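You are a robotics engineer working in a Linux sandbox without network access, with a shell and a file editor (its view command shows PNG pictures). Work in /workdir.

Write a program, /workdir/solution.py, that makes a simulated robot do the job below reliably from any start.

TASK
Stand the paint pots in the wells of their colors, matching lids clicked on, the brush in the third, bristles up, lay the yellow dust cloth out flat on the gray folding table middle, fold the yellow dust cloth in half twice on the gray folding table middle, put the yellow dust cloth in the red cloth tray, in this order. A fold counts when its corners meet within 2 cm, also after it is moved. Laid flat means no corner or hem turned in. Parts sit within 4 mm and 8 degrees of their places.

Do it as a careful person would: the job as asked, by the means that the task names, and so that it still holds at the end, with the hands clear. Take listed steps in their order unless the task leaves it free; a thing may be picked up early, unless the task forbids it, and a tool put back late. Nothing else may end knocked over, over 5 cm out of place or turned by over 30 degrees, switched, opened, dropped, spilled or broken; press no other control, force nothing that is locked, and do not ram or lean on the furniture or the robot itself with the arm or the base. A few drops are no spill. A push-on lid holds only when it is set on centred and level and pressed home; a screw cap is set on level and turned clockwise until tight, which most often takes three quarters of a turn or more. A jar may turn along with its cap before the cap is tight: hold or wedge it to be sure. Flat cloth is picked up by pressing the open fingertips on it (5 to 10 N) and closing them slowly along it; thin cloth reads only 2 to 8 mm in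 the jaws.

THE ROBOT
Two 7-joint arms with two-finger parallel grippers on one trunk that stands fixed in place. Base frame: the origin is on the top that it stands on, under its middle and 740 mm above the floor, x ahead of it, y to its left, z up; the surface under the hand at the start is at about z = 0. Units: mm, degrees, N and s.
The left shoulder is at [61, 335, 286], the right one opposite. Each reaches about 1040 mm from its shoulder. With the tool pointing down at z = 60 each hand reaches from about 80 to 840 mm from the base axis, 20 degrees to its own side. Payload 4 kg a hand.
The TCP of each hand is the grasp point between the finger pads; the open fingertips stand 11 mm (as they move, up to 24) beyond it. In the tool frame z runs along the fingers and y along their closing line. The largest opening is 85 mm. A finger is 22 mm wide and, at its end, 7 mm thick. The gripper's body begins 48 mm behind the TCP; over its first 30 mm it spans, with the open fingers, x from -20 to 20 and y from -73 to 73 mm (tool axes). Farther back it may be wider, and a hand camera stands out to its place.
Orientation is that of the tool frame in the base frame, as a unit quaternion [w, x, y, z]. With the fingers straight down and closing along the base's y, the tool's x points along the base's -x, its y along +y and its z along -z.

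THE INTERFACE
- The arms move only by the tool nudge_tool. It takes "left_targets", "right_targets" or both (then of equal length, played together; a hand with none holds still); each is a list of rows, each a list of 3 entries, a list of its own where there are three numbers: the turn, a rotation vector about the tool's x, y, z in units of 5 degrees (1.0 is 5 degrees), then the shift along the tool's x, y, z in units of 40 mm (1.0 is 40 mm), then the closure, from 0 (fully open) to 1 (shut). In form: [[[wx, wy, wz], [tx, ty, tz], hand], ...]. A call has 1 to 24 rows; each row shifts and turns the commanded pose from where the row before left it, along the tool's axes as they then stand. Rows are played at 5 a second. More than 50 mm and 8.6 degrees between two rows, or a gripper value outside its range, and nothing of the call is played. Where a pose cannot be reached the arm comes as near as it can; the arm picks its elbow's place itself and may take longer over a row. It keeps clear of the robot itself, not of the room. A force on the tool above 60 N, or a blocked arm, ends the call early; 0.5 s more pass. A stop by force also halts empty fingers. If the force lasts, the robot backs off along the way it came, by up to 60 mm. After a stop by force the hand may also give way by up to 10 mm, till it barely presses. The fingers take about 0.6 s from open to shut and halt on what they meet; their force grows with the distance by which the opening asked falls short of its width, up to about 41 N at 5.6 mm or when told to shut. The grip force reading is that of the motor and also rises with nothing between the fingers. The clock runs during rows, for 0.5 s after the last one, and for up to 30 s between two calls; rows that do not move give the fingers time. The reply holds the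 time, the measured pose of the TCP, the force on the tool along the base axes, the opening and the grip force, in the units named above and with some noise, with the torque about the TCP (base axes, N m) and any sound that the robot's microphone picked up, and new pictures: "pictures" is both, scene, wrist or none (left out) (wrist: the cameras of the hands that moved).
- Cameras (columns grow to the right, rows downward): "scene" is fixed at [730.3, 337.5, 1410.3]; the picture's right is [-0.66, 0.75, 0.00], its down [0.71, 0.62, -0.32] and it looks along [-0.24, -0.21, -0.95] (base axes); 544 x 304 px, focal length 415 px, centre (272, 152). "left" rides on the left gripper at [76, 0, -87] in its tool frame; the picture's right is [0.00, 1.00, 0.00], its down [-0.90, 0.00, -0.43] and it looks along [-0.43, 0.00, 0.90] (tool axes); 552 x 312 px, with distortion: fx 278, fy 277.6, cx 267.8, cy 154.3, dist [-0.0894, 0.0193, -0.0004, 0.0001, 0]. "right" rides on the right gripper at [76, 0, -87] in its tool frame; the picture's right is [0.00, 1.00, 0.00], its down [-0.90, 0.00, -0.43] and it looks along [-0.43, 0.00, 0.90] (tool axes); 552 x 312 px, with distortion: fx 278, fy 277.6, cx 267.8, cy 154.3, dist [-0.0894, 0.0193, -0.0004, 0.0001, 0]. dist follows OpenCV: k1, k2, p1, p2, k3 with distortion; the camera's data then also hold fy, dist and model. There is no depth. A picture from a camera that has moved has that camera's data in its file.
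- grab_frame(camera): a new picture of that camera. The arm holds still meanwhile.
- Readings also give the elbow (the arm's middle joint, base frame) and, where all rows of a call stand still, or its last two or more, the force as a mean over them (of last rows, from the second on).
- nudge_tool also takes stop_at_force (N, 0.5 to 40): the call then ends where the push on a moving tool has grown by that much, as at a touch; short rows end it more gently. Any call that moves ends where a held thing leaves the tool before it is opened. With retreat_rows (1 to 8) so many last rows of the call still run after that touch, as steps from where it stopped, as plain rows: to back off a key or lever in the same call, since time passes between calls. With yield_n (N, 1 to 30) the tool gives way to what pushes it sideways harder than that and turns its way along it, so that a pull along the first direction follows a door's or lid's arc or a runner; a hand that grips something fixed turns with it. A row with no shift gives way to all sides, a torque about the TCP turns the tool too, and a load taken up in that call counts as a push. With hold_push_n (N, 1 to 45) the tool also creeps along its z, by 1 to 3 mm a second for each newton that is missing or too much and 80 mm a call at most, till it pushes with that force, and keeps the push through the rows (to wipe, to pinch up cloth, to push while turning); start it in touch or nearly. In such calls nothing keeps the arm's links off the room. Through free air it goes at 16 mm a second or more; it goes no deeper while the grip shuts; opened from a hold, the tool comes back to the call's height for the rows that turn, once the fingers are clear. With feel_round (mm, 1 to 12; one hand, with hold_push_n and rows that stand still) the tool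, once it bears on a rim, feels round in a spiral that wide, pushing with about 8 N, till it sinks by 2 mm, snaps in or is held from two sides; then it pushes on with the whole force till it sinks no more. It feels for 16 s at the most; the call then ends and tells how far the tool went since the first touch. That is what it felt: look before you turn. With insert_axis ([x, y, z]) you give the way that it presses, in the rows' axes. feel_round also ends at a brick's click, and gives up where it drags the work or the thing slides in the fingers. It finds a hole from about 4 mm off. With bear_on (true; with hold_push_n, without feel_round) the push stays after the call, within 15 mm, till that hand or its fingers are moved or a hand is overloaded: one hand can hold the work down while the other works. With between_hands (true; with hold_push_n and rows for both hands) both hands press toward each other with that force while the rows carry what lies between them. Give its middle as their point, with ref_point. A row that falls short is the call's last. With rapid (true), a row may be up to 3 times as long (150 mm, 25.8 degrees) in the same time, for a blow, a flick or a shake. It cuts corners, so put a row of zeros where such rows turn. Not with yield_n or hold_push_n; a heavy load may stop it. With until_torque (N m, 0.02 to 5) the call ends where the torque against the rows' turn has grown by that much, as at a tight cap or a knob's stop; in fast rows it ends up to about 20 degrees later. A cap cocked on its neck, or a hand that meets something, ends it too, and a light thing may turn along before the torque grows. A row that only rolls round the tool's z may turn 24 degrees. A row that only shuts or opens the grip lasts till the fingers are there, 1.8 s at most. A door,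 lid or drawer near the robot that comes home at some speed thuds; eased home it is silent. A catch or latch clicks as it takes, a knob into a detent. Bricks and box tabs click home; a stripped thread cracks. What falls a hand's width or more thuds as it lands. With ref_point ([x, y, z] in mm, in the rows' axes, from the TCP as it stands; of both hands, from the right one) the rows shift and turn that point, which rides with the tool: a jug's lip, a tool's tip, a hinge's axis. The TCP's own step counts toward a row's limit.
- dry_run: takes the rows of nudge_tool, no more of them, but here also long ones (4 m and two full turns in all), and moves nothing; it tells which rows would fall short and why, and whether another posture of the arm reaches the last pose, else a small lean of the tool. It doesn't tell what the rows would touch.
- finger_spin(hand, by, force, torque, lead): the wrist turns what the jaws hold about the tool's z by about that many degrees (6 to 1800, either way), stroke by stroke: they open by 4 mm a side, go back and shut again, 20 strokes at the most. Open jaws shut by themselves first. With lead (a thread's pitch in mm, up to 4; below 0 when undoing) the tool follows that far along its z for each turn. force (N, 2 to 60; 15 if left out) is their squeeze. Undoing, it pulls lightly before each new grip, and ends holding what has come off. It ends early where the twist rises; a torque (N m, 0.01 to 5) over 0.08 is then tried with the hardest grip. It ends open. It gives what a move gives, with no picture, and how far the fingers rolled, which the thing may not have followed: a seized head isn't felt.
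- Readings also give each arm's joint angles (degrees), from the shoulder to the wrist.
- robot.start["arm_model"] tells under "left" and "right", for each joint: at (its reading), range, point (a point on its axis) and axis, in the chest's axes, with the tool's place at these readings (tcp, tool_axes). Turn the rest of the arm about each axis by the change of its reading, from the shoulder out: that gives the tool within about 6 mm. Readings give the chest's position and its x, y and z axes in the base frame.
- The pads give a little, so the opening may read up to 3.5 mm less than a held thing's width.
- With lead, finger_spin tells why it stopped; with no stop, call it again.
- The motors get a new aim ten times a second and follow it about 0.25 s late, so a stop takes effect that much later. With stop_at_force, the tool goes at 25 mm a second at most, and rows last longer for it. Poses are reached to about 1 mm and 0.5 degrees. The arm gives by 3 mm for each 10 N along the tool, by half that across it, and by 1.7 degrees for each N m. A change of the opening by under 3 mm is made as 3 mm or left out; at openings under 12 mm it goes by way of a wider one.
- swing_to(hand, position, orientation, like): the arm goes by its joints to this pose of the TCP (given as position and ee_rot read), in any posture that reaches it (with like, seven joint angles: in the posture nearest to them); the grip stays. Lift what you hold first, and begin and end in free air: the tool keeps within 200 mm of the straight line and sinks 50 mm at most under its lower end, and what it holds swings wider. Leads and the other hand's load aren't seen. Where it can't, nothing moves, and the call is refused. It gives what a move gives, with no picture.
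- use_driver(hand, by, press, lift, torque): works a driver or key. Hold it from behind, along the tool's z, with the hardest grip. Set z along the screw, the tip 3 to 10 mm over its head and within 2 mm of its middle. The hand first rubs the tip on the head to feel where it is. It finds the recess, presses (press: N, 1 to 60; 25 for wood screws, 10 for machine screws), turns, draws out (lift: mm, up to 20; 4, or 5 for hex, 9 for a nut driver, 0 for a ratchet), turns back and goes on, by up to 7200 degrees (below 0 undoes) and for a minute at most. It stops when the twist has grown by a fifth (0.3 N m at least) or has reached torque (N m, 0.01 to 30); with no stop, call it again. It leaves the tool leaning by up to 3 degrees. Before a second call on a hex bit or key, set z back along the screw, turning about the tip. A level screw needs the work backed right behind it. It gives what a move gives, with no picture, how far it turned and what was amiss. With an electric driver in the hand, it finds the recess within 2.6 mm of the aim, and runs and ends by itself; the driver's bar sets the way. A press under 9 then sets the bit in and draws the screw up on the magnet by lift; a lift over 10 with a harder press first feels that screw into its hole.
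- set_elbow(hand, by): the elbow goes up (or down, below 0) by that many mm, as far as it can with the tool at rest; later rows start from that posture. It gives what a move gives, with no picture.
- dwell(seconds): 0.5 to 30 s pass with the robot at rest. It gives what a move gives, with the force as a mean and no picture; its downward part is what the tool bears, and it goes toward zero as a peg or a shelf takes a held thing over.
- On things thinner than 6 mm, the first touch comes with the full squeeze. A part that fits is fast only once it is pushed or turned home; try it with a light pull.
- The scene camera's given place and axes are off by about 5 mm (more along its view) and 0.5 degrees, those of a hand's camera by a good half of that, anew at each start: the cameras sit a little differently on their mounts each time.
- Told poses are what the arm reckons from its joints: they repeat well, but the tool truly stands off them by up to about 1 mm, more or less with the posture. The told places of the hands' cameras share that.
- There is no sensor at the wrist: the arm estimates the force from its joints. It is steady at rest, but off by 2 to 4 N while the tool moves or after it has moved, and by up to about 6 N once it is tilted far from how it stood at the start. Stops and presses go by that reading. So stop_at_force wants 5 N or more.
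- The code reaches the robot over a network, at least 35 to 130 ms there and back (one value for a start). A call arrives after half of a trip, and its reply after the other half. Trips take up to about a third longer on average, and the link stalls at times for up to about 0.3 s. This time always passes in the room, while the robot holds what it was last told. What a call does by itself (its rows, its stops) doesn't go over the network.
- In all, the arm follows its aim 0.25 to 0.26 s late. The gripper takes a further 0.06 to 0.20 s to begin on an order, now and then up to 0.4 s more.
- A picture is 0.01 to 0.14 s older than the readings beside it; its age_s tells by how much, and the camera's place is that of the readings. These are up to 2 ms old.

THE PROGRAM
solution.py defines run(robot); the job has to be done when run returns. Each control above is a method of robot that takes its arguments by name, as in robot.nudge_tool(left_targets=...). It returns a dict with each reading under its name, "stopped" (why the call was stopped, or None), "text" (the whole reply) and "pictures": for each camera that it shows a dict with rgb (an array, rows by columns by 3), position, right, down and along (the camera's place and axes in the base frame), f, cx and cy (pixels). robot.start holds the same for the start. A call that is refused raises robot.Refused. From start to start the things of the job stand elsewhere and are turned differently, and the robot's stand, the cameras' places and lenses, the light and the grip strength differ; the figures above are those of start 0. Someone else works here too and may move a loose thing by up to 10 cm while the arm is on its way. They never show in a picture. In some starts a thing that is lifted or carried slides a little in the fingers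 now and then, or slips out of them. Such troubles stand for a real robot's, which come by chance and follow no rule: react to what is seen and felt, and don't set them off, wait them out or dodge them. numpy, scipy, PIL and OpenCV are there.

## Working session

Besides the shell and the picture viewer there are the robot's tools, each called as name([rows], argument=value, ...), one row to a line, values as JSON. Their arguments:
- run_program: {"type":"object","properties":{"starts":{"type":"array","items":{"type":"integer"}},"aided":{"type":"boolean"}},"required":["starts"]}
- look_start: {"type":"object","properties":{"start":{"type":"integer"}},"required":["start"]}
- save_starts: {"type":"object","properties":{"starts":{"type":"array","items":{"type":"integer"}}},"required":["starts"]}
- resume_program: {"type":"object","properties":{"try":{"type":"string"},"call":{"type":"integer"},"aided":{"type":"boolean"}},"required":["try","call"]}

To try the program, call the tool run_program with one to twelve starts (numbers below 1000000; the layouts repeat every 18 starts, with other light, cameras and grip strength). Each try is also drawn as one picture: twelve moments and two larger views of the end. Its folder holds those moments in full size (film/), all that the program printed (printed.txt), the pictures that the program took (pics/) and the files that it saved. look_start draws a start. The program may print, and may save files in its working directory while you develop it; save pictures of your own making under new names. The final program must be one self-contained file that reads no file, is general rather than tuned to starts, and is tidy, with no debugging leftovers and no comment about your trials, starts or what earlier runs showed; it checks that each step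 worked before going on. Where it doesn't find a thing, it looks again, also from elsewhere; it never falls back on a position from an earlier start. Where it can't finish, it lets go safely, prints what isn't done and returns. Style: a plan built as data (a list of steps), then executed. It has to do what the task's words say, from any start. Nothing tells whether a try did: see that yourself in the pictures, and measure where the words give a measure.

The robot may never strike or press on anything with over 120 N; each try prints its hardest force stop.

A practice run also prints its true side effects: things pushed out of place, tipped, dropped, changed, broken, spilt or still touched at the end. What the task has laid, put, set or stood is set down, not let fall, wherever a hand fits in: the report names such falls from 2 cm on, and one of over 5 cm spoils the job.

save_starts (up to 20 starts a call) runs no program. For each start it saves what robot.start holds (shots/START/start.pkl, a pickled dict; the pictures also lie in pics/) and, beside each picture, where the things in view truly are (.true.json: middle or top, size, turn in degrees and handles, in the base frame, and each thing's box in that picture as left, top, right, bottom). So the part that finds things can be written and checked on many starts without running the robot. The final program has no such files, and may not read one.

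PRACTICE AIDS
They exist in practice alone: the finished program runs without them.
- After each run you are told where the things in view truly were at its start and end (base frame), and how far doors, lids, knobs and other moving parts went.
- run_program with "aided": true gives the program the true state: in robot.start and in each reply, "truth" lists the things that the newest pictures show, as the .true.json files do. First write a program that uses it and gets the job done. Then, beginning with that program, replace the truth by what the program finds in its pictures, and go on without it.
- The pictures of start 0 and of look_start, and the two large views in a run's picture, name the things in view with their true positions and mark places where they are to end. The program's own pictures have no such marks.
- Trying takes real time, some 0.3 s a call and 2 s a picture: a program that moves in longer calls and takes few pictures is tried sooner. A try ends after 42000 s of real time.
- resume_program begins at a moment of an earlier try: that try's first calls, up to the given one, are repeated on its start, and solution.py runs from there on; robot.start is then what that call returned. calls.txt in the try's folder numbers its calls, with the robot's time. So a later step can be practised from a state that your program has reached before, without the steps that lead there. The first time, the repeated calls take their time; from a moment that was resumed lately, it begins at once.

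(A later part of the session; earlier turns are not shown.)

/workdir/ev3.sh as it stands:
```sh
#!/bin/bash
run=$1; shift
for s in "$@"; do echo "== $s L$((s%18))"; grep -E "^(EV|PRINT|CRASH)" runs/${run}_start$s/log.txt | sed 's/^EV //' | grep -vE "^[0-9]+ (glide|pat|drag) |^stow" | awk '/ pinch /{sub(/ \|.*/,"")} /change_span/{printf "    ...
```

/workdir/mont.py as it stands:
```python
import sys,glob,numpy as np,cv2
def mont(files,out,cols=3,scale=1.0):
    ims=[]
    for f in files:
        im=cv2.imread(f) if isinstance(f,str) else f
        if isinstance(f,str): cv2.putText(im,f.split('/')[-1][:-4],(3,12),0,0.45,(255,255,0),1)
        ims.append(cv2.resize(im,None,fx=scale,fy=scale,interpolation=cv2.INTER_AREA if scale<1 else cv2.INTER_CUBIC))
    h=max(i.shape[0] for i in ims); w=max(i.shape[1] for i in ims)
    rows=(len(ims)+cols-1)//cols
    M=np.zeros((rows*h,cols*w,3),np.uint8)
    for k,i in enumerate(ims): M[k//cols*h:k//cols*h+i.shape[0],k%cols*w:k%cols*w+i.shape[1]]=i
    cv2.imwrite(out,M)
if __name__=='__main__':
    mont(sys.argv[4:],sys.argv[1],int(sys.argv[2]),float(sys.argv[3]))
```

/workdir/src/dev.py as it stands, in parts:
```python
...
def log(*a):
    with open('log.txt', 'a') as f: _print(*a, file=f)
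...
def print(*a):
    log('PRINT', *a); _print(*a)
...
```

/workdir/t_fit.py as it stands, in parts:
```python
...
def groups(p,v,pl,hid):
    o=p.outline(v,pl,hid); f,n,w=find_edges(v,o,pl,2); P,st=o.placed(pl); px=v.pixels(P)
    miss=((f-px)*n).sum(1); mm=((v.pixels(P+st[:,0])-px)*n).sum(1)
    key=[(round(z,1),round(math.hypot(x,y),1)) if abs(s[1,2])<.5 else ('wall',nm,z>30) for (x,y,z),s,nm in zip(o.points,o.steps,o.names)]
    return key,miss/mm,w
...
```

```bash
cd /workdir && cat t_f2.py; python3 t_f2.py 028 030
```

```text
import sys,re,glob
for run in sys.argv[1:]:
  for d in sorted(glob.glob(f'runs/{run}_start*')):
    L=[l.strip() for l in open(d+'/log.txt') if l.startswith(('EV','PRINT','VARY'))]
    v=[l for l in L if l.startswith('VARY')]; v=v[0][5:13] if v else ''
    for i,l in enumerate(L):
        if ' pinch F2 ' in l:
            prev=[x for x in L[:i] if ' see ' in x][-1]
            m=re.search(r'F2 (\[.*?\]) (\w+) .*span (\d+) cost (\d+) at (\[.*?\]) (c-?\d+)',l)
            w=L[i+1]; ww=re.search(r'wings (\S+)',w).group(1); W=eval(ww.replace('nan','-999'))
            diffs=[h[1][0]-h[0][0] if min(h[0][0],h[1][0])>0 else None for h in W]
            c=lambda x:' '.join(re.findall(r'(?:03|12):\d+',x))
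            nxt=[x for x in L[i+2:i+6] if ' see ' in x or 'put_back' in x]
            res='' if not nxt else 'PUTBACK' if 'put_back' in nxt[0] else re.sub(r'.*see (\S+ \S+ \S+).*(SPREAD.*|\b0[13]:.*)',r'\1 \2',nxt[0]).replace('OB,IT,OT-IB','')
            print(d[5:].replace('_start',':'),v,l.split()[1],m.group(1),m.group(2),m.group(6),'|',c(prev),'>',c(w),'| d',diffs,'|',res)
028:100 (36, 14) 343 [3.9 3.6] rl c60 | 03:3 12:4 > 03:3 12:5 | d [-2, 2] | PUTBACK
028:100 (36, 14) 382 [12.5  3.6] rl c60 | 03:4 12:6 > 03:2 12:9 | d [None, 0] | PUTBACK
028:100 (36, 14) 588 [3.9 3.9] rl c60 | 03:10 12:5 > 03:18 12:3 | d [-3, 6] | PUTBACK
028:100 (36, 14) 630 [4.4 3.9] rl c60 | 03:17 12:3 > 03:19 12:3 | d [None, None] | [171,132,160,146] w3.0 c11.3 SPREAD 24 T[2, 3]  [[7,-6],[-1,1],[22,-8]]
028:101 (16, 14) 327 [4.8 3.7] rl c45 | 03:4 12:8 > 03:3 12:5 | d [-1, 1] | [167,137,171,139] w1.4 c8.3 SPREAD 13 T[0, 1]  [[6,-5],[-5,-4],[-4,-1]]
028:101 (16, 14) 1171 [4.8 6. ] rl c-15 | 03:12 12:3 > 03:14 12:2 | d [2, -1] | [173,146,170,140] w1.1 c3.7 SPREAD 17 T[0, 1]  [[13,-8],[-2,-5],[3,-6]]
028:103 (36, 14) 816 [3.9 6.4] rl c60 | 03:2 12:3 > 03:3 12:3 | d [-2, 1] | PUTBACK
028:103 (36, 14) 854 [8.1 3.2] rl c60 | 03:2 12:3 > 03:3 12:3 | d [None, None] | [176,139,164,151] w1.3 c10.0 SPREAD 22 T[0, 1]  [[19,-11],[14,-1],[20,1]]
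028:103 (36, 14) 1145 [4.4 3.2] rl c60 | 03:2 12:6 > 03:2 12:5 | d [-4, -4] | [173,131,163,148] w1.9 c6.5 SPREAD 17 T[0, 1]  [[8,-1],[-7,8],[-2,7]]
028:104 (16, 14) 455 [3.6 2.8] rl c45 | 03:7 12:5 > 03:8 12:2 | d [-4, -10] | PUTBACK
028:104 (16, 14) 500 [4.4 3.6] rl c45 | 03:8 12:2 > 03:13 12:3 | d [None, None] | [173,129,172,158] w7.1 c19.5 SPREAD 42 T[2, 3]  [[10,-3],[-24,21],[-3,13]]
028:104 (16, 14) 822 [4.8 3.6] rl c45 | 03:8 12:6 > 03:21 12:6 | d [-8, -1] | [164,141,172,161] w2.6 c7.4 SPREAD 35 T[2, 3]  [[10,-4],[-17,7],[16,-5]]
028:106 (16, 14) 608 [4.4 4. ] rl c45 | 03:13 12:5 > 03:17 12:5 | d [8, 0] | PUTBACK
028:106 (16, 14) 654 [4.4 4. ] rl c45 | 03:18 12:4 > 03:20 12:5 | d [-3, None] | [167,143,161,145] w4.9 c5.9 SPREAD 50 T[2, 3]  [[11,-6],[-1,5],[18,37]]
028:107 (36, 14) 343 [4.3 4.3] rl c60 | 03:3 12:5 > 03:2 12:3 | d [None, -4] | [166,135,172,142] w2.5 c7.2 SPREAD 11 T[0, 1]  [[7,-3],[-1,0],[4,-1]]
028:108 (16, 14) 494 [4.  2.9] lr c15 | 03:5 12:11 > 03:2 12:24 | d [-3, -12] | PUTBACK
028:109 (36, 14) 336 [3.2 3.5] rl c45 | 03:2 12:6 > 03:2 12:19 | d [10, 2] | PUTBACK
028:109 (36, 14) 380 [3.5 3.5] rl c45 | 03:2 12:14 > 03:20 12:14 | d [0, None] | PUTBACK
028:109 (36, 14) 572 [4.5 3.5] rl c45 | 03:3 12:7 > 03:12 12:8 | d [-1, 0] | [168,142,164,139] w2.5 c3.1 SPREAD 17 T[2, 3]  [[8,-4],[-4,-5],[-4,3]]
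028:109 (36, 14) 949 [4.8 3.5] rl c45 | 03:4 12:5 > 03:3 12:7 | d [4, 3] | [167,141,169,137] w7.0 c4.6 SPREAD 20 T[2, 3]  [[13,-2],[-3,3],[-6,4]]
028:97 (16, 14) 541 [4.7 5.3] rl c45 | 03:6 12:5 > 03:4 12:3 | d [-13, 1] | [170,145,169,144] w1.1 c5.4 SPREAD 10 T[0, 1]  [[8,-6],[2,-2],[6,-5]]
028:97 (16, 14) 1027 [4.3 4.7] rl c45 | 03:8 12:3 > 03:8 12:3 | d [-2, -1] | [166,143,170,143] w0.9 c2.6 SPREAD 18 T[0, 1]  [[13,-3],[-5,-1],[-3,1]]
028:98 (36, 14) 458 [4.3 3.7] rl c45 | 03:3 12:3 > 03:6 12:3 | d [3, 2] | [169,138,166,143] w1.2 c5.1 SPREAD 16 T[0, 1]  [[13,-5],[-2,-8],[-2,-5]]
028:98 (36, 14) 954 [4.3 4. ] rl c45 | 03:4 12:5 > 03:4 12:4 | d [1, 3] | [168,141,169,143] w0.9 c4.8 SPREAD 13 T[0, 1]  [[11,-6],[-1,-6],[-2,-5]]
028:99 (16, 14) 454 [4.9 3.4] rl c60 | 03:2 12:7 > 03:2 12:7 | d [None, 0] | [171,143,168,142] w1.5 c5.8 SPREAD 11 T[0, 1]  [[8,-4],[-1,-9],[8,-7]]
028:99 (16, 14) 938 [5.7 3.4] rl c60 | 03:4 12:12 > 03:4 12:16 | d [-5, -2] | [169,139,172,147] w2.6 c8.9 SPREAD 24 T[0, 1]  [[9,-5],[-2,3],[15,-2]]
030:123  540 [4.3 6.5] rl c45 | 03:8 12:4 > 03:5 12:4 | d [10, 3] | PUTBACK
030:124  706 [4.1 3.5] rl c45 | 03:2 12:2 > 03:3 12:2 | d [-4, -1] | [168,144,171,133] w3.9 c8.9 SPREAD 15 T[2, 3]  [[11,-3],[-4,-1],[-1,-1]]
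030:125  429 [5.3 3.6] rl c60 | 03:4 12:4 > 03:10 12:3 | d [-1, 6] | PUTBACK
030:125  978 [4.8 3.9] rl c60 | 03:5 12:4 > 03:4 12:3 | d [-3, 4] | PUTBACK
030:128  393 [4.1 4.3] lr c-120 | 03:2 12:4 > 03:2 12:10 | d [-9, 2] | PUTBACK
030:130  1195 [4.9 3.6] rl c45 | 03:5 12:5 > 03:5 12:5 | d [7, -2] | 
030:131  558 [6.7 3.8] rl c-60 | 03:4 12:3 > 03:4 12:3 | d [-5, 0] | [165,139,174,155] w0.9 c17.0 SPREAD 33 T[2, 3]  [[27,-19],[18,-21],[23,-17]]
030:135  830 [6.1 4.5] rl c60 | 03:3 12:2 > 03:3 12:2 | d [None, 1] | PUTBACK
030:136  338 [4.4 6. ] rl c60 | 03:6 12:5 > 03:9 12:6 | d [-9, -2] | [169,127,164,161] w2.6 c13.4 SPREAD 31 T[0, 1]  [[27,-16],[11,-11],[16,-1]]
030:136  780 [6.4 2.8] rl c60 | 03:6 12:3 > 03:5 12:3 | d [-1, -3] | PUTBACK
030:137  396 [4.7 3.6] rl c45 | 03:9 12:5 > 03:5 12:4 | d [0, None] | [182,136,163,144] w2.3 c12.1 SPREAD 24 T[0, 1]  [[9,-5],[-4,13],[-6,12]]
030:137  876 [4.7 2.9] rl c45 | 03:4 12:5 > 03:5 12:3 | d [1, -13] | PUTBACK
030:139  381 [4.  3.2] rl c60 | 03:5 12:5 > 03:12 12:5 | d [-13, None] | [177,140,170,167] w7.8 c10.3 SPREAD 35 T[0, 1]  [[33,-11],[21,-1],[25,2]]
```

```bash
cd /workdir && ./ev3.sh 030 129 123 128 135 | cut -c1-130
```

```text
== 129 L3
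172 see [223,163,250,185] w78.3 c84.4| n33 t 71
202 pinch [2.7 3.1] rl o40 0@57 1@37 s191 $12 at [230 -40] c60
   211 20259 see [193,112,245,149] w58.4 c61.2| n38 t 46 02:89
291 pinch [2.4 2.7] rl o40 2@35 3@40 s222 $9 at [230  80] c-45
   242 20346 see [350,300,154,270] w21.4 c21.2| n43 t 29
366 pinch [2.7 2.4] lr o40 0@35 1@34 s243 $11 at [250  20] c90
   258 15410 see [331,267,332,276] w16.8 c27.0| n48 t 14
430 pinch [3.1 2.4] lr o40 0@36 1@35 s243 $11 at [250  20] c90
   263 20469 see [333,270,332,277] w12.7 c25.1| n53 t 20
492 pinch [3.1 3.1] lr o40 0@36 1@34 s243 $11 at [250  20] c90
   267 24535 see [332,268,332,276] w13.1 c25.1| n58 t 21
555 pinch [2.4 2.7] lr o40 0@35 1@35 s243 $11 at [250  20] c90
   263 20595 see [330,269,334,277] w14.2 c26.2| n63 t 21
612 pinch [2.4 3.1] lr o40 0@36 1@34 s243 $11 at [250  20] c90
   267 24652 see [333,272,320,275] w14.2 c25.8| n68 t 21
675 pinch [2.4 2.7] lr o40 0@37 1@34 s243 $11 at [250  20] c90
   259 16716 see [332,271,330,276] w13.1 c25.4| n73 t 22
741 pinch [2.4 2.7] lr o40 0@35 1@34 s243 $12 at [250  20] c90
   263 20782 see [332,270,335,277] w13.3 c25.2| n78 t 22
812 pinch [2.7 2.4] lr o40 0@35 1@36 s243 $11 at [250  20] c90
   259 16852 see [326,271,331,277] w12.8 c25.1| n83 t 22
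872 pinch [2.4 3.1] lr o40 0@36 1@34 s243 $11 at [250  20] c90
   263 20912 see [329,271,331,276] w13.2 c25.2| n88 t 23
934 pinch [3.1 2.7] lr o40 0@35 1@35 s243 $12 at [250  20] c90
   263 20974 see [330,271,331,276] w13.6 c25.3| n93 t 23
998 pinch [2.7 2.4] lr o40 0@35 1@35 s243 $11 at [250  20] c90
   267 24left the tool set_down<lay<spread
1042 see [329,270,332,275] w12.3 c24.6| n98 t 23
1065 pinch [3.1 2.4] lr o40 0@36 1@35 s243 $11 at [250  20] c90
   263 20PRINT lay the cloth out flat: the cloth does not come to lie flat
1108 see [333,270,333,275] w12.8 c24.9| n104 t 23
1128 pinch [2.7 2.4] lr o40 0@36 1@35 s243 $11 at [250  20] c90
   263 201168 see [332,269,333,276] w10.8 c24.4| n109 t 23
1186 pinch [2.4 1.7] lr o40 2@32 3@21 s243 $8 at [270  50] c-90
   258 15CAP
== 123 L15
168 see [227,149,235,110] w52.6 c28.0| n33 t 73
187 pinch [2.2 2.9] rl o40 2@34 3@33 s243 $16 at [210 120] c-45
   251 8238 see [292,240,282,274] w18.9 c23.2| n38 t 31
280 pinch [2.5 4. ] rl o40 2@34 3@34 s216 $18 at [310 210] c-15
   240 24315 see [306,256,272,280] w17.7 c7.9| n42 t 25
347 pinch [2.5 3.2] lr o40 0@35 1@33 s243 $35 at [310 270] c165
   257 14381 see [333,273,315,270] w6.1 c4.4| n46 t 14
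398 pinch [2.9 2.9] rl o40 2@32 3@36 s243 $17 at [290 210] c-15
   265 22434 see [334,277,330,270] w2.3 c5.4| n50 t 7
434 smooth_corners
457 pinch F1 [2.9 2.9] rl o46  s244 $7 at [280 180] c-15
457 wings [[[139,139],[145,145]],[[145,145],[141,143]]]| n52 t 42
   244 0476 see [277,171,274,165] w1.4 c2.4| n54 t 13 03:8 12:4
516 see [277,167,275,165] w1.2 c2.1| n55 t 7 03:8 12:4
540 pinch F2 [4.3 6.5] rl o85  s134 $4 at [240  90] c45
540 wings [[[93,97],[103,103]],[[98,99],[101,101]]]| n57 t 52 03:5 12:4
547 put_back
PRINT fold the cloth in half again: both layers of the cloth could not be taken
579 see [268,164,259,166] w3.1 c6.6| n59 t 15 03:4 12:4
605 pinch [4.3] r o36 2@135 s0 $1 at [260 150] c75
636 see [126,140,203,134] w16.8 c22.9| n62 t 63 12:19 23:51 13:50
681 pinch [4.  2.9] lr o40 0@32 1@41 s204 $26 at [270 120] c30
   204 0728 see [235,178,227,264] w70.3 c115.7| n66 t 31 12:38
left the tool rise_to<pinch<g
773 pinch [0.  2.9] lr o40 1@16 3@35 s243 $35 at [310 270] c165
779 put_back
790 see [212,191,236,249] w68.3 c99.0| n69 t 29 12:39
832 pinch [4.  2.9] lr o40 1@34 3@34 s225 $30 at [270 120] c-150
   245 20884 see [120,291,314,221] w21.7 c27.0| n74 t 31 12:62
902 pinch [2.5 2.9] rl o40 3@35 0@33 s243 $15 at [210 120] c-45
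   267 24938 see [297,250,302,272] w24.2 c26.7| n78 t 32
983 pinch [3.2 2.5] rl o40 3@38 0@35 s288 $17 at [250 150] c-30
   308 201027 see [334,229,325,274] w6.6 c18.4| n84 t 20
1069 pinch [2.5 2.5] rl o40 2@33 3@33 s243 $17 at [210 120] c-45
   251 81111 see [332,276,331,271] w1.9 c12.0| n88 t 8
1111 smooth_corners
1146 pinch [2.9 2.5] rl o40 2@33 3@34 s243 $15 at [210 120] c-45
   263 201183 see [333,276,334,273] w2.4 c11.9| n92 t 8
1183 smooth_corners
CAP
== 128 L2
161 see [297,156,253,217] w84.7 c127.8| n33 t 57
177 pinch [2.4 2.4] rl o40 2@34 3@27 s243 $20 at [210 100] c-45
   255 12left the tool set_down<lay<spread
222 see [333,277,331,266] w2.1 c4.2| n38 t 5
222 smooth_corners
238 pinch [2.4 2.4] rl o40 2@33 3@34 s243 $14 at [230 100] c-60
   263 20282 see [332,277,331,267] w2.9 c4.4| n43 t 6
282 smooth_corners
308 pinch F1 [2.4 3.1] rl o46  s242 $8 at [230  70] c-15
308 wings [[[138,139],[137,139]],[[143,143],[146,147]]]| n45 t 40
   242 0331 see [274,170,276,169] w1.8 c9.9| n47 t 19 03:1 12:4
371 see [273,167,277,166] w1.9 c5.2| n48 t 7 03:2 12:4
393 pinch F2 [4.1 4.3] lr o85  s134 $9 at [230 100] c-120
393 wings [[[105,106],[96,96]],[[95,96],[97,97]]]| n50 t 59 03:2 12:10
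400 put_back
PRINT fold the cloth in half again: both layers of the cloth could not be taken
413 see [261,166,265,165] w3.6 c4.2| n52 t 23 03:6 12:15
438 pinch [4.1] r o36 1@120 s0 $1 at [260 100] c-105
470 see [163,119,189,187] w10.5 c20.7| n55 t 51 03:17 12:33
494 pinch [3.6 6. ] rl o40 2@19 3@94 s191 $18 at [250  40] c60
left the tool hang<glide<g
   211 20551 see [238,97,216,109] w18.8 c13.7| n60 t 62 03:38 12:14
582 pinch [3.1 2.9] lr o40 2@42 3@52 s243 $16 at [230 130] c120
   255 12614 see [268,116,246,134] w19.6 c20.3| n64 t 46 03:24
left the tool rise_to<pinch<g
634 pinch [0.  2.4] rl o40 0@32 1@37 s243 $14 at [230 100] c-60
640 put_back
649 see [273,110,254,148] w21.9 c31.0| n67 t 42 03:30
669 pinch [12.5  2.9] lr o40 2@25 0@51 s243 $20 at [270  70] c30
   255 12711 see [268,158,274,113] w12.5 c16.8| n71 t 34 03:24
732 pinch [2.4 2.4] lr o40 0@34 2@68 s191 $21 at [250  40] c60
   194 3772 see [317,266,336,273] w13.3 c19.5| n75 t 18
796 pinch [2.4 2.4] rl o40 0@36 1@25 s243 $22 at [270  70] c30
   267 24836 see [327,268,335,278] w16.7 c25.1| n79 t 18
882 pinch [2.4 2.4] rl o40 0@33 1@27 s243 $15 at [230 100] c-60
   267 24923 see [337,277,308,267] w13.6 c19.5| n84 t 18
946 pinch [2.4 2.4] lr o40 2@29 3@31 s243 $19 at [270  70] c30
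   257 14990 see [332,274,320,274] w7.6 c18.3| n89 t 14
1001 smooth_corners
1008 see [330,276,327,272] w7.6 c19.3| n91 t 12
1039 pinch [2.4 2.9] rl o40 0@35 1@11 s225 $15 at [230 100] c-60
   241 161075 see [332,271,325,274] w4.6 c11.1| n95 t 13
1075 smooth_corners
1105 pinch [2.4 2.4] lr o40 2@34 3@31 s243 $24 at [270  70] c30
   259 161144 see [334,275,289,277] w8.3 c12.5| n100 t 20
1166 pinch [2.9 2.9] rl o40 2@8 3@33 s243 $14 at [230 100] c-60
   266 23CAP
== 135 L9
165 see [181,159,251,184] w61.7 c69.2| n33 t 67 12:93
184 pinch [2.9 2.6] lr o40 2@34 3@33 s243 $19 at [250  22] c-90
   255 12227 see [271,277,334,272] w1.7 c9.0| n37 t 19
254 pinch [2.6 2.6] lr o40 0@33 1@33 s243 $15 at [270  22] c75
   259 16295 see [332,273,334,276] w2.6 c2.7| n42 t 5
295 smooth_corners
317 pinch F1 [3.2 2.9] rl o46  s245 $10 at [230  22] c-30
317 wings [[[138,139],[143,144]],[[144,144],[144,145]]]| n44 t 41
   245 0336 see [279,167,276,167] w0.7 c1.8| n46 t 6 03:3 12:5
375 see [280,167,276,167] w0.7 c2.3| n47 t 6 03:3 12:4
PRINT press the crease: the first fold is not true
385 see [279,167,275,166] w0.7 c2.4| n49 t 6 03:3 12:4
400 pinch [2.6] r o36 3@141 s0 $1 at [240  52] c105
429 see [341,104,272,158] w23.0 c26.7| n52 t 41 01:45
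459 pinch [2.6 2.6] lr o40 1@77 2@40 s304 $28 at [250 -68] c-90
   321 17505 see [323,187,329,282] w36.3 c36.0| n58 t 26 01:69
526 pinch [2.6 2.6] lr o40 3@34 1@58 s191 $12 at [230  22] c75
   203 12567 see [298,281,252,237] w15.3 c23.0| n63 t 26
583 pinch [2.6 2.6] rl o40 2@34 3@34 s243 $12 at [230  82] c-45
   259 16621 see [328,272,329,272] w1.8 c4.3| n68 t 10
621 smooth_corners
660 pinch [2.6 2.6] rl o40 3@34 0@34 s304 $18 at [270  22] c-15
   329 25699 see [331,274,333,263] w3.1 c6.7| n72 t 10
711 smooth_corners
719 see [332,272,332,265] w2.7 c6.0| n74 t 9
746 pinch F1 [3.2 2.9] rl o46  s239 $5 at [230  82] c-15
746 wings [[[139,140],[145,145]],[[146,150],[145,147]]]| n76 t 42
   239 0768 see [275,170,272,170] w1.5 c4.9| n78 t 14 03:3 12:2
806 see [275,168,273,169] w1.4 c4.4| n79 t 8 03:3 12:2
830 pinch F2 [6.1 4.5] rl o85  s136 $2 at [210  -8] c60
830 wings [[[93,94],[nan,nan]],[[99,99],[100,101]]]| n81 t 57 03:3 12:2
836 put_back
PRINT fold the cloth in half again: both layers of the cloth could not be taken
852 see [255,164,258,165] w4.6 c2.8| n83 t 20 03:2 12:2
868 pinch [2.6] r o36 0@129 s0 $1 at [240  52] c105
896 see [338,189,260,116] w70.0 c70.6| n86 t 36 23:56
917 pinch [6.7 0. ] lr o40 1@62 2@35 s191 $11 at [230  52] c-90
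923 put_back
931 see [339,102,269,156] w31.6 c30.8| n89 t 28 23:59
960 pinch [2.6 2.9] rl o40 0@33 1@38 s191 $21 at [250  -8] c60
   117 -741002 see [251,224,345,203] w34.6 c29.5| n93 t 38
1025 pinch [2.6 2.6] rl o40 3@33 0@34 s304 $17 at [250  22] c15
   324 201076 see [326,275,338,270] w2.8 c11.1| n98 t 7
1076 smooth_corners
1097 pinch [2.6 2.6] lr o40 0@33 1@16 s243 $14 at [270  22] c75
   259 161140 see [307,274,281,275] w13.5 c11.7| n103 t 29
1159 pinch [2.6 2.6] lr o40 2@34 3@34 s243 $12 at [270  22] c-105
   262 191198 see [330,277,333,272] w2.0 c3.4| n108 t 6
1198 smooth_corners
CAP
```

```bash
cd /workdir && cat t_o.py lib.py; python3 t_o.py 030 4 1.2 129:53,58,73,109 128:75,79,89,91 123:88,92,84 135:98
```

```text
"""t_o.py RUN cols res start:n,n -> ortho views"""
import sys
from lib import *
run,cols,res=sys.argv[1],int(sys.argv[2]),float(sys.argv[3]); ims=[]
for a in sys.argv[4:]:
    s,ns=a.split(':'); S=load(run,s)
    for n in ns.split(','):
        sh=S[int(n)]; v=seen(sh); C=np.array(sh['truth']['yellow dust cloth']['own_corners']); z=Sheet(v,C.mean(0)[:2]); z.view=v
        ims.append(sheet_img(z,f'{s}:{n}',half=float(__import__("os").environ.get('H',235)),res=res,C=C)[0])
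mont(ims,'v/a.png',cols)
import glob,pickle,numpy as np,cv2
from mont import mont
exec(''.join(open(f).read() for f in sorted(glob.glob('/workdir/src/[a-z]_*.py'))))
np.set_printoptions(precision=2,suppress=True,linewidth=200)
STARTS=(12,28,48,46,84,64,120,138,156,174,192,210)
def shots(run,s): return pickle.load(open(f'/workdir/runs/{run}_start{s}/shots.pkl','rb'))
def gray_of(S):
    sh=S[0]; v=View(sh['pic'],85,np.zeros(6),np.ones(3)); g,_,ok=v.plan(0,(500,340),140,5); return np.median(sample(v.rgb,v.pixels(np.dstack([g,0*g[...,0]])))[ok],0)
def view_of(sh,gray,mount=np.zeros(6)): return View(sh['pic'],sh['opening'][sh['camera']],mount,gray)
def canvas(v,k=2,gain=110): return cv2.resize(np.clip(v.light[...,::-1]*gain,0,255).astype('u1'),None,fx=k,fy=k,interpolation=cv2.INTER_CUBIC)
def dots(im,px,col=(255,0,0),k=2,r=1):
    for p in np.reshape(px,(-1,2)): cv2.circle(im,tuple(np.round(((p+.5)*k-.5)*16).astype(int).tolist()),r*16,col,-1,cv2.LINE_AA,4)
def all_parts(): return [Pot('green paint pot','green'),Pot('cream paint pot','cream'),Lid('green pot lid','green'),Lid('cream pot lid','cream'),Brush('stubby touch-up brush','handle')]
def layout(n):
    import json; T={}
    for f in glob.glob(f'/workdir/shots/{n%18}/**/*.true.json',recursive=True):
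        d=json.load(open(f)); d=d if isinstance(d,list) else d.get('things',d)
        for t in d: T[t['name']]=t
    return T
def sheet_img(sh,label='',half=230,res=1.15,C=None,extra=None):
    c=sh.centre; g=np.arange(-half,half,res); X,Y=np.meshgrid(c[0]-g,c[1]-g,indexing='ij'); v=sh.view
    im=np.clip(sample(v.light,v.pixels(np.dstack([X,Y,0*X+2])))[...,::-1]*140,0,255).astype('u1').copy()
    to=lambda p:(int(round((c[1]-p[1]+half)/res)),int(round((c[0]-p[0]+half)/res)))
    for p in sh.outline[::5]: cv2.circle(im,to(p),0,(0,0,255),-1)
    for k,p in enumerate(C if C is not None else []): cv2.circle(im,to(p),2,(255,0,0),-1); cv2.putText(im,str(k),to(np.array(p[:2])+(-12,0)),0,.4,(255,255,255))
    cv2.putText(im,label,(3,12),0,.45,(255,255,0),1)
    return im,to
def load(run,s):
    out=[]
    with open(f'/workdir/runs/{run}_start{s}/shots.pk','rb') as f:
        while True:
            try: out.append(pickle.load(f))
            except EOFError: break
    for sh in out:
        if sh['gray'] is None and len(out)>1: sh['gray']=out[1]['gray']
    return out
def seen(sh): return View(sh['pic'],sh['opening'][sh['camera']],sh['mount'],sh['gray'])
def starts_of(run): return sorted(int(d.split('start')[1]) for d in glob.glob(f'/workdir/runs/{run}_start*') if d.split('start')[1].isdigit())
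```

View /workdir/v/a.png

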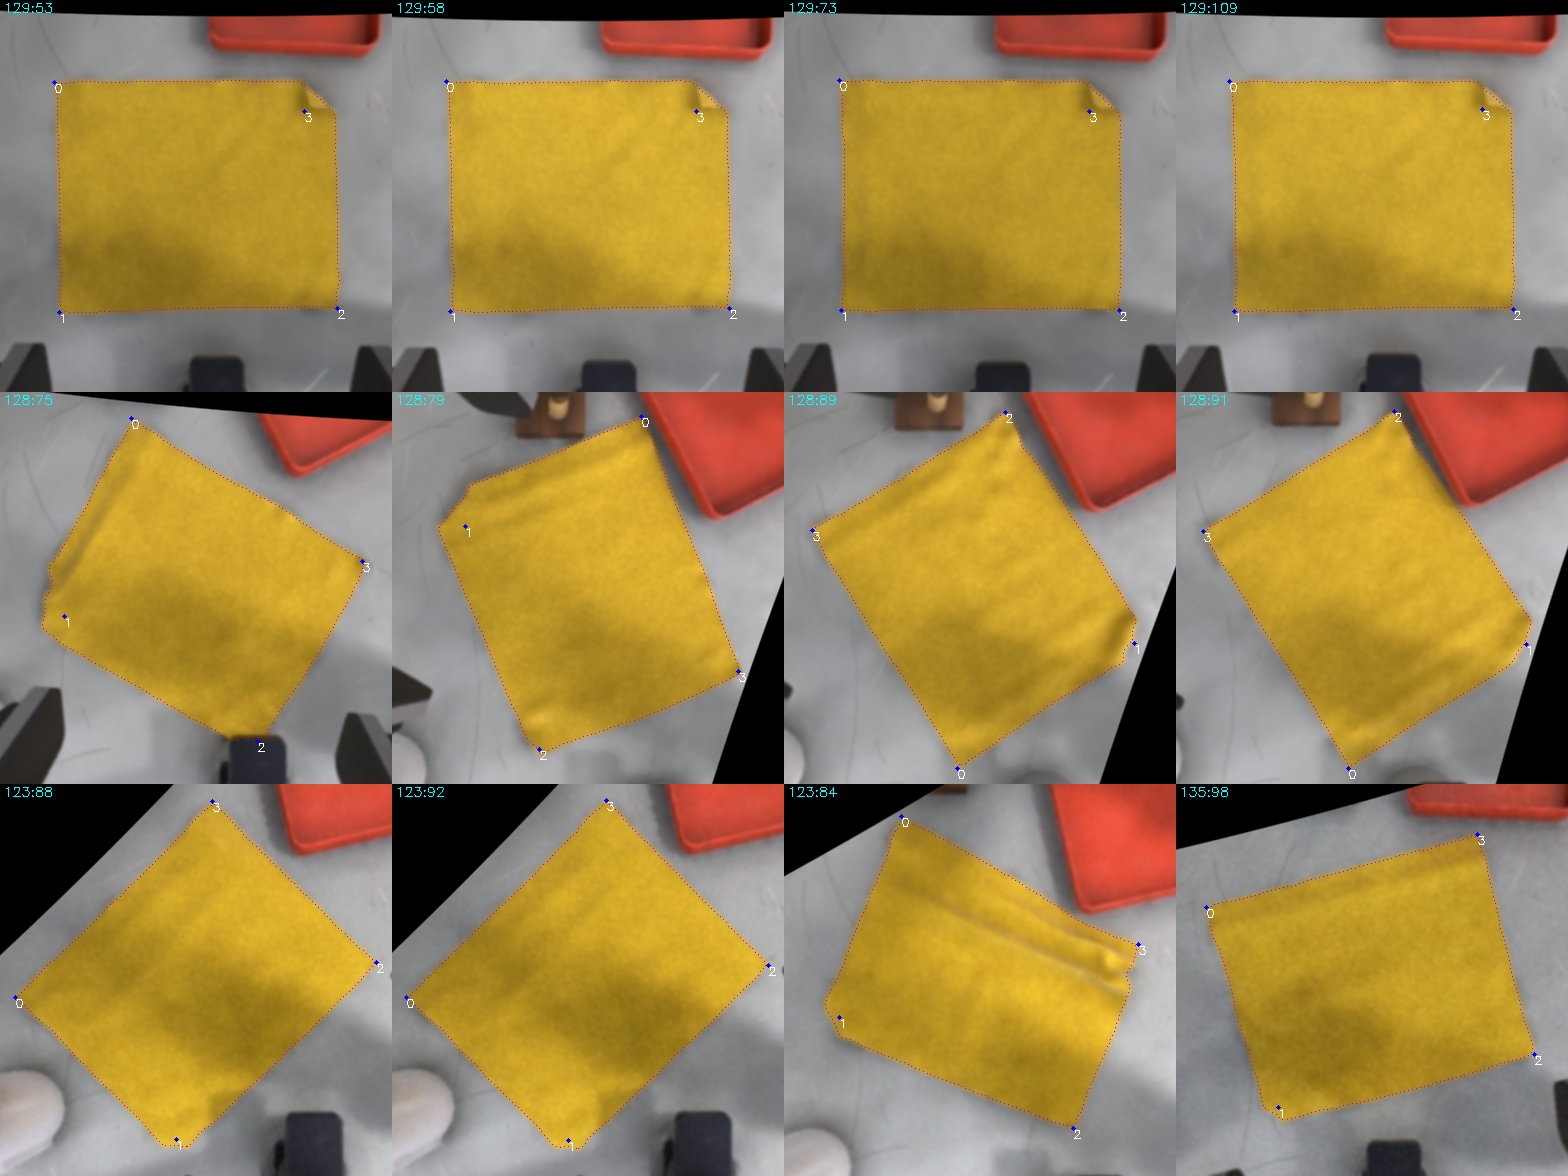

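```bash
cd /workdir && cat > /tmp/t_rel.py <<'E'
import sys,re,glob
for run in ('028','030'):
  for d in sorted(glob.glob(f'runs/{run}_start*')):
    L=[l.strip() for l in open(d+'/log.txt') if l.startswith(('EV','PRINT'))]
    L=[l for l in L if not re.search(r' (glide|smooth_corners|change_span|wings) ',l+' ')]
    for i,l in enumerate(L[:-1]):
        m=re.search(r' see (?:PART )?\[(\d+),(\d+),(\d+),(\d+)\] w([\d.]+) c([\d.]+)',l)
        if m and ' pinch [' in L[i+1]:
            a,b,c,e,w,cc=map(float,m.groups())
            if min(a,c)>312 and min(b,e)>258 and w<9 and cc<9:
                prev=[x for x in L[:i] if ' pinch [' in x][-1]
                print(d[5:],'L%d'%(int(d.split('start')[1])%18),re.sub(r' z \[.*?\]','',l)[:95],'|',re.search(r'cost.*?c-?\d+',prev).group(0), '| creased' if any('F2' in x or 'crease' in x for x in L[:i]) else '')
E
python3 /tmp/t_rel.py; cat t_fake.py; cat fake.py | head -80
```

```text
028_start103 L13 EV 497 see [323,273,339,267] w2.6 c3.6 | n61 open 0.99 top 12 03:337 12:325 01:275 23:274 | cost 6 at [310  48] c-45 
028_start103 L13 EV 552 see [325,277,335,270] w3.1 c3.8 | n66 open 0.99 top 9 03:336 12:332 01:275 23:275 | cost 8 at [270  18] c-90 
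028_start104 L14 EV 292 see [326,271,319,267] w7.5 c8.6 | n45 open 0.97 top 13 03:335 12:316 01:273 23:269 | cost 9 at [230 100] c105 
028_start104 L14 EV 654 see [333,276,332,267] w8.3 c2.8 | n73 open 1.0 top 9 03:332 12:333 01:277 23:267 | cost 8 at [230  70] c-45 | creased
028_start104 L14 EV 1174 see [313,273,328,272] w5.2 c5.8 | n113 open 0.97 top 16 03:334 12:309 01:257 23:274 | cost 7 at [230 100] c-45 | creased
028_start105 L15 EV 853 see [329,276,327,270] w5.6 c6.0 | n88 open 1.0 top 9 03:337 12:336 01:267 23:273 | cost 19 at [210  90] c90 | creased
028_start105 L15 EV 914 see [330,266,336,269] w2.9 c3.1 | n94 open 0.99 top 10 03:336 12:335 01:271 23:268 | cost 16 at [250 150] c-30 | creased
028_start105 L15 EV 1000 see [330,266,336,272] w1.9 c4.7 | n98 open 0.99 top 10 03:336 12:332 01:272 23:269 | cost 19 at [290 210] c-30 | creased
028_start106 L16 EV 300 see [327,269,317,276] w3.8 c7.4 | n43 open 0.98 top 14 03:308 12:332 01:269 23:267 | cost 30 at [270 222] c150 
028_start106 L16 EV 377 see [322,276,340,272] w2.5 c6.1 | n49 open 1.0 top 15 03:314 12:338 01:274 23:269 | cost 21 at [250 102] c-45 
028_start108 L0 EV 884 see [331,268,331,276] w2.7 c2.6 | n86 open 1.0 top 8 03:332 12:334 01:277 23:275 | cost 20 at [250  10] c60 | creased
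028_start97 L7 EV 847 see [333,273,322,270] w3.4 c6.7 | n89 open 0.98 top 11 03:330 12:333 01:267 23:265 | cost 13 at [270  60] c-90 | creased
030_start123 L15 EV 381 see [333,273,315,270] w6.1 c4.4 | n46 open 0.98 top 14 03:314 12:335 01:272 23:275 | cost 35 at [310 270] c165 
030_start125 L17 EV 810 see [331,276,323,274] w4.1 c7.3 | n78 open 1.0 top 11 03:335 12:335 01:271 23:278 | cost 20 at [250  10] c90 | creased
030_start128 L2 EV 222 see [333,277,331,266] w2.1 c4.2 | n38 open 1.0 top 5 03:332 12:331 01:269 23:278 | cost 20 at [210 100] c-45 
030_start130 L4 EV 383 see [329,277,327,268] w2.1 c5.3 | n52 open 0.99 top 6 03:331 12:333 01:265 23:276 | cost 9 at [250 122] c-45 
030_start130 L4 EV 441 see [333,278,327,269] w1.8 c4.8 | n57 open 1.0 top 5 03:331 12:337 01:267 23:278 | cost 8 at [250 122] c-45 
030_start135 L9 EV 621 see [328,272,329,272] w1.8 c4.3 | n68 open 0.99 top 10 03:332 12:329 01:277 23:272 | cost 12 at [230  82] c-45 | creased
import sys,os,time,pickle
os.environ['OMP_NUM_THREADS']='1'
import lib,numpy as np,cv2
from fake import Fake
src=open('solution.py').read()
HV={}
for L,items in pickle.load(open('heaps.pk','rb')).items():
    v=lib.View.__new__(lib.View); v.__dict__=items[0][1]; HV[L]=v
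for n in map(int,sys.argv[1:]):
    M={}; exec(src,M); globals().update({k:v for k,v in M.items() if k in 'Body Scene ClothWork ClothHandler rectangle spun Trouble table_top Sheet Corner bearing unit tip_of apart'.split()})
    r=Fake(n,M); b=Body(r); sc=Scene(b); T=r.T; hc=np.array(T['pot holder']['centre'][:2]); sc.middle=hc-(400,34); b.table=table_top(sc.middle[1]+450)
    sc.holder.xy=hc; sc.tray.xy=np.array(T['red cloth tray']['centre'][:2]); sc.tray.yaw=T['red cloth tray']['yaw']; sc.tray.find=lambda *a:True
    for p in sc.parts.values(): p.xy=sc.holder.well(p.colour); p.foot=47 if 'lid' in p.name else 5
    st=dict(poly=None,lays=0,t=time.time()); hv=HV.get(n%18); C=np.array(T['yellow dust cloth']['own_corners'])[:,:2]; LAYS=int(os.environ.get('LAYS',1))
    if hv is None: st['poly']=C
    class V:
        def plan(s,z,centre,reach,step):
            if st['poly'] is None: return hv.plan(z,centre,reach,step)
            line=np.arange(-reach,reach+.5); g=np.stack(np.meshgrid(centre[0]+line,centre[1]+line,indexing='ij'),-1); m=np.zeros(g.shape[:2],'u1')
            cv2.fillPoly(m,[np.round(st['poly']-g[0,0])[:,::-1].astype('i4')],1)
            return g,(m[...,None]*np.array([0,.24,-1.3])).astype('f4'),np.ones(m.shape,bool)
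    sc.shoot=V
    W=ClothWork(sc); H=W.handler; glide,drag,pinch,tf=H.glide,H.drag,H.pinch,W.tray_flight; out=[]
    def _glide(p):
        glide(p); Q=p.shape; h=p.hold
        if h.body is None: st['poly']=rectangle(Q.mean(0),p.course,h.length+4,h.width+(3 if h.width>200 else 0))
        elif len(h.grips)==2:
            w=272 if h.width<300 else 332; P=rectangle(Q.mean(0),p.course,604-w,w); st['lays']+=1
            if st['lays']<LAYS or h.span<235: P=np.vstack([P[0]+(P[3]-P[0])*.1,P[0]+(P[1]-P[0])*.15,P[1:]])
            st['poly']=P
        else: st['poly']=np.array([(Q[0]+Q[1])/2,Q[0]*.4+Q[3]*.6,(Q[2]+Q[3])/2,Q[1]*.6+Q[2]*.4])
    def _pinch(p,force):
        hold=p.hold; k='fold' if hold.body is None else f'{len(hold.grips)}c s{hold.span:.0f}'
        at=''.join(f' {np.argmin(d)}@{d.min():.0f}' for g in hold.grips for d in [np.linalg.norm(C-g.xy,axis=1)]) if st['poly'] is None else ''
        out.append(f"{k}{at}: {p.cost:.0f} at {p.shape.mean(0).round().astype(int)} c{p.course:.0f} o{H.outside(p.shape):.2f} {time.time()-st['t']:.0f}s"); st['t']=time.time()
        pinch(p,force); return np.array([5.,5.] if force>12 else [2.5]*len(hold.grips))
    W.wings=lambda fl: np.full((2,2,2),100.)
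    def _drag(c,g): drag(c,g); st['poly']=g
    def _tf():
        k,o=tf(); st['poly']=rectangle(sc.tray.xy,sc.tray.yaw,168,139); out.append(f'tray:{b.rate({b.left:k[None]})[0]:.0f}'); return k,o
    H.glide,H.pinch,H.drag,W.tray_flight=_glide,_pinch,_drag,_tf
    sw=r.swing_to
    def _sw(**k):
        f=sys._getframe(2); names=[]; g=f.f_locals.get('goals'); hs=f.f_locals['self'].hands
        while f and len(names)<5: names.append(f.f_code.co_name); f=f.f_back
        out.append('SWING'+(f"\n {k['hand']} {names[2:]} from {[(h.aim[:6].round().astype(int).tolist(),np.degrees(h.joints).round().astype(int).tolist()) for h in hs]} to {[(h.side,p[:6].round().astype(int).tolist()) for h,p in g.items()]}\n" if os.environ.get('V') else '')); return sw(**k)
    r.swing_to=_sw; pat=H.pat
    def _pat(*a,**k):
        t=r.r['clock']; pat(*a,**k)
        if t==r.r['clock']: out.append('NOPAT')
        elif len(a[0]) not in (10,6,1): out.append('split')
    H.pat=_pat
    try:
        seq=dict(h=(W.lay_flat,W.fold_once,W.lay_flat,W.fold_once),q=(W.lay_flat,W.fold_once,W.fold_again,W.lay_flat),t=(W.lay_flat,W.fold_once,W.fold_again,W.stow,W.lay_flat))
        for f in seq.get(os.environ.get('SEQ'),(W.lay_flat,W.fold_once,W.press_crease,W.fold_again,W.stow)): f()
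    except M['Trouble'] as t: out.append(f'TROUBLE {t}')
    print(n,'' if hv else '(true)',sc.middle.astype(int),round(r.r['clock']),'s |',' | '.join(out),flush=True)
"""A kinematic stand-in for the robot, to check plans offline."""
import pickle,numpy as np
from scipy.spatial.transform import Rotation
class Fake:
    class Refused(Exception): pass
    def __init__(s,n,M,truth=None):
        import glob,json
        s.start=pickle.load(open(f'/workdir/shots/{n%18}/start.pkl','rb')); s.M=M
        T={}
        for f in glob.glob(f'/workdir/shots/{n%18}/**/*.true.json',recursive=True):
            d=json.load(open(f)); d=d if isinstance(d,list) else d.get('things',d)
            for t in d: T[t['name']]=t
        s.T=T; s.start['truth']=list(T.values()); s.r=dict(s.start); s.r['text']=''; s.r['stopped']=None; s.r['clock']=0.
        s.h={k:M['Hand'](k,s.start) for k in('left','right')}
        s.st={k:[h.pose[:3].copy(),M['axes_of'](h.pose),h.joints.copy(),85.] for k,h in s.h.items()}
    def out(s):
        for k,(p,R,q,w) in s.st.items():
            t,A,_,_=s.h[k].model.forward(q[None]); x,y,z,ww=Rotation.from_matrix(A[0]).as_quat()
            s.r.update({k+'_position':t[0],k+'_ee_rot':[ww,x,y,z],k+'_joint angles':np.degrees(q),k+'_gripper_width':max(w,3.5)})
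        return dict(s.r)
    def nudge_tool(s,left_targets=None,right_targets=None,**o):
        for k,rows in(('left',left_targets),('right',right_targets)):
            if rows is None: continue
            assert 1<=len(rows)<=24
            p,R,q,w=s.st[k]
            for a,t,c in rows:
                assert np.linalg.norm(a)*5<=8.6 and np.linalg.norm(t)*40<=50,(a,t)
                p=p+R@np.array(t)*40; R=R@Rotation.from_rotvec(np.array(a)*5,degrees=True).as_matrix(); w=85*(1-c)
                q=s.h[k].model.follow(q[None],s.M['pose_of'](p,R,0,w)[None],12)[0][0]
            s.st[k]=[p,R,q,w]
        s.r['clock']+=len(left_targets or right_targets)*.2+.6
        return s.out()
    def _up(s,k):
        p,R,q,w=s.st[k]; s.h[k].read(s.out()); s.st[k][2]=s.h[k].model.upright(s.h[k].pose[None])[0]
    def set_elbow(s,hand,by): s._up(hand); s.r['clock']+=2; return s.out()
    def swing_to(s,hand,position,orientation,like):
        w,x,y,z=orientation; s.st[hand][:3]=np.array(position),Rotation.from_quat([x,y,z,w]).as_matrix(),np.radians(like); s.r['clock']+=6; return s.out()
    def grab_frame(s,camera): return dict(pictures=s.start['pictures'],truth=list(s.T.values()),text='')
```

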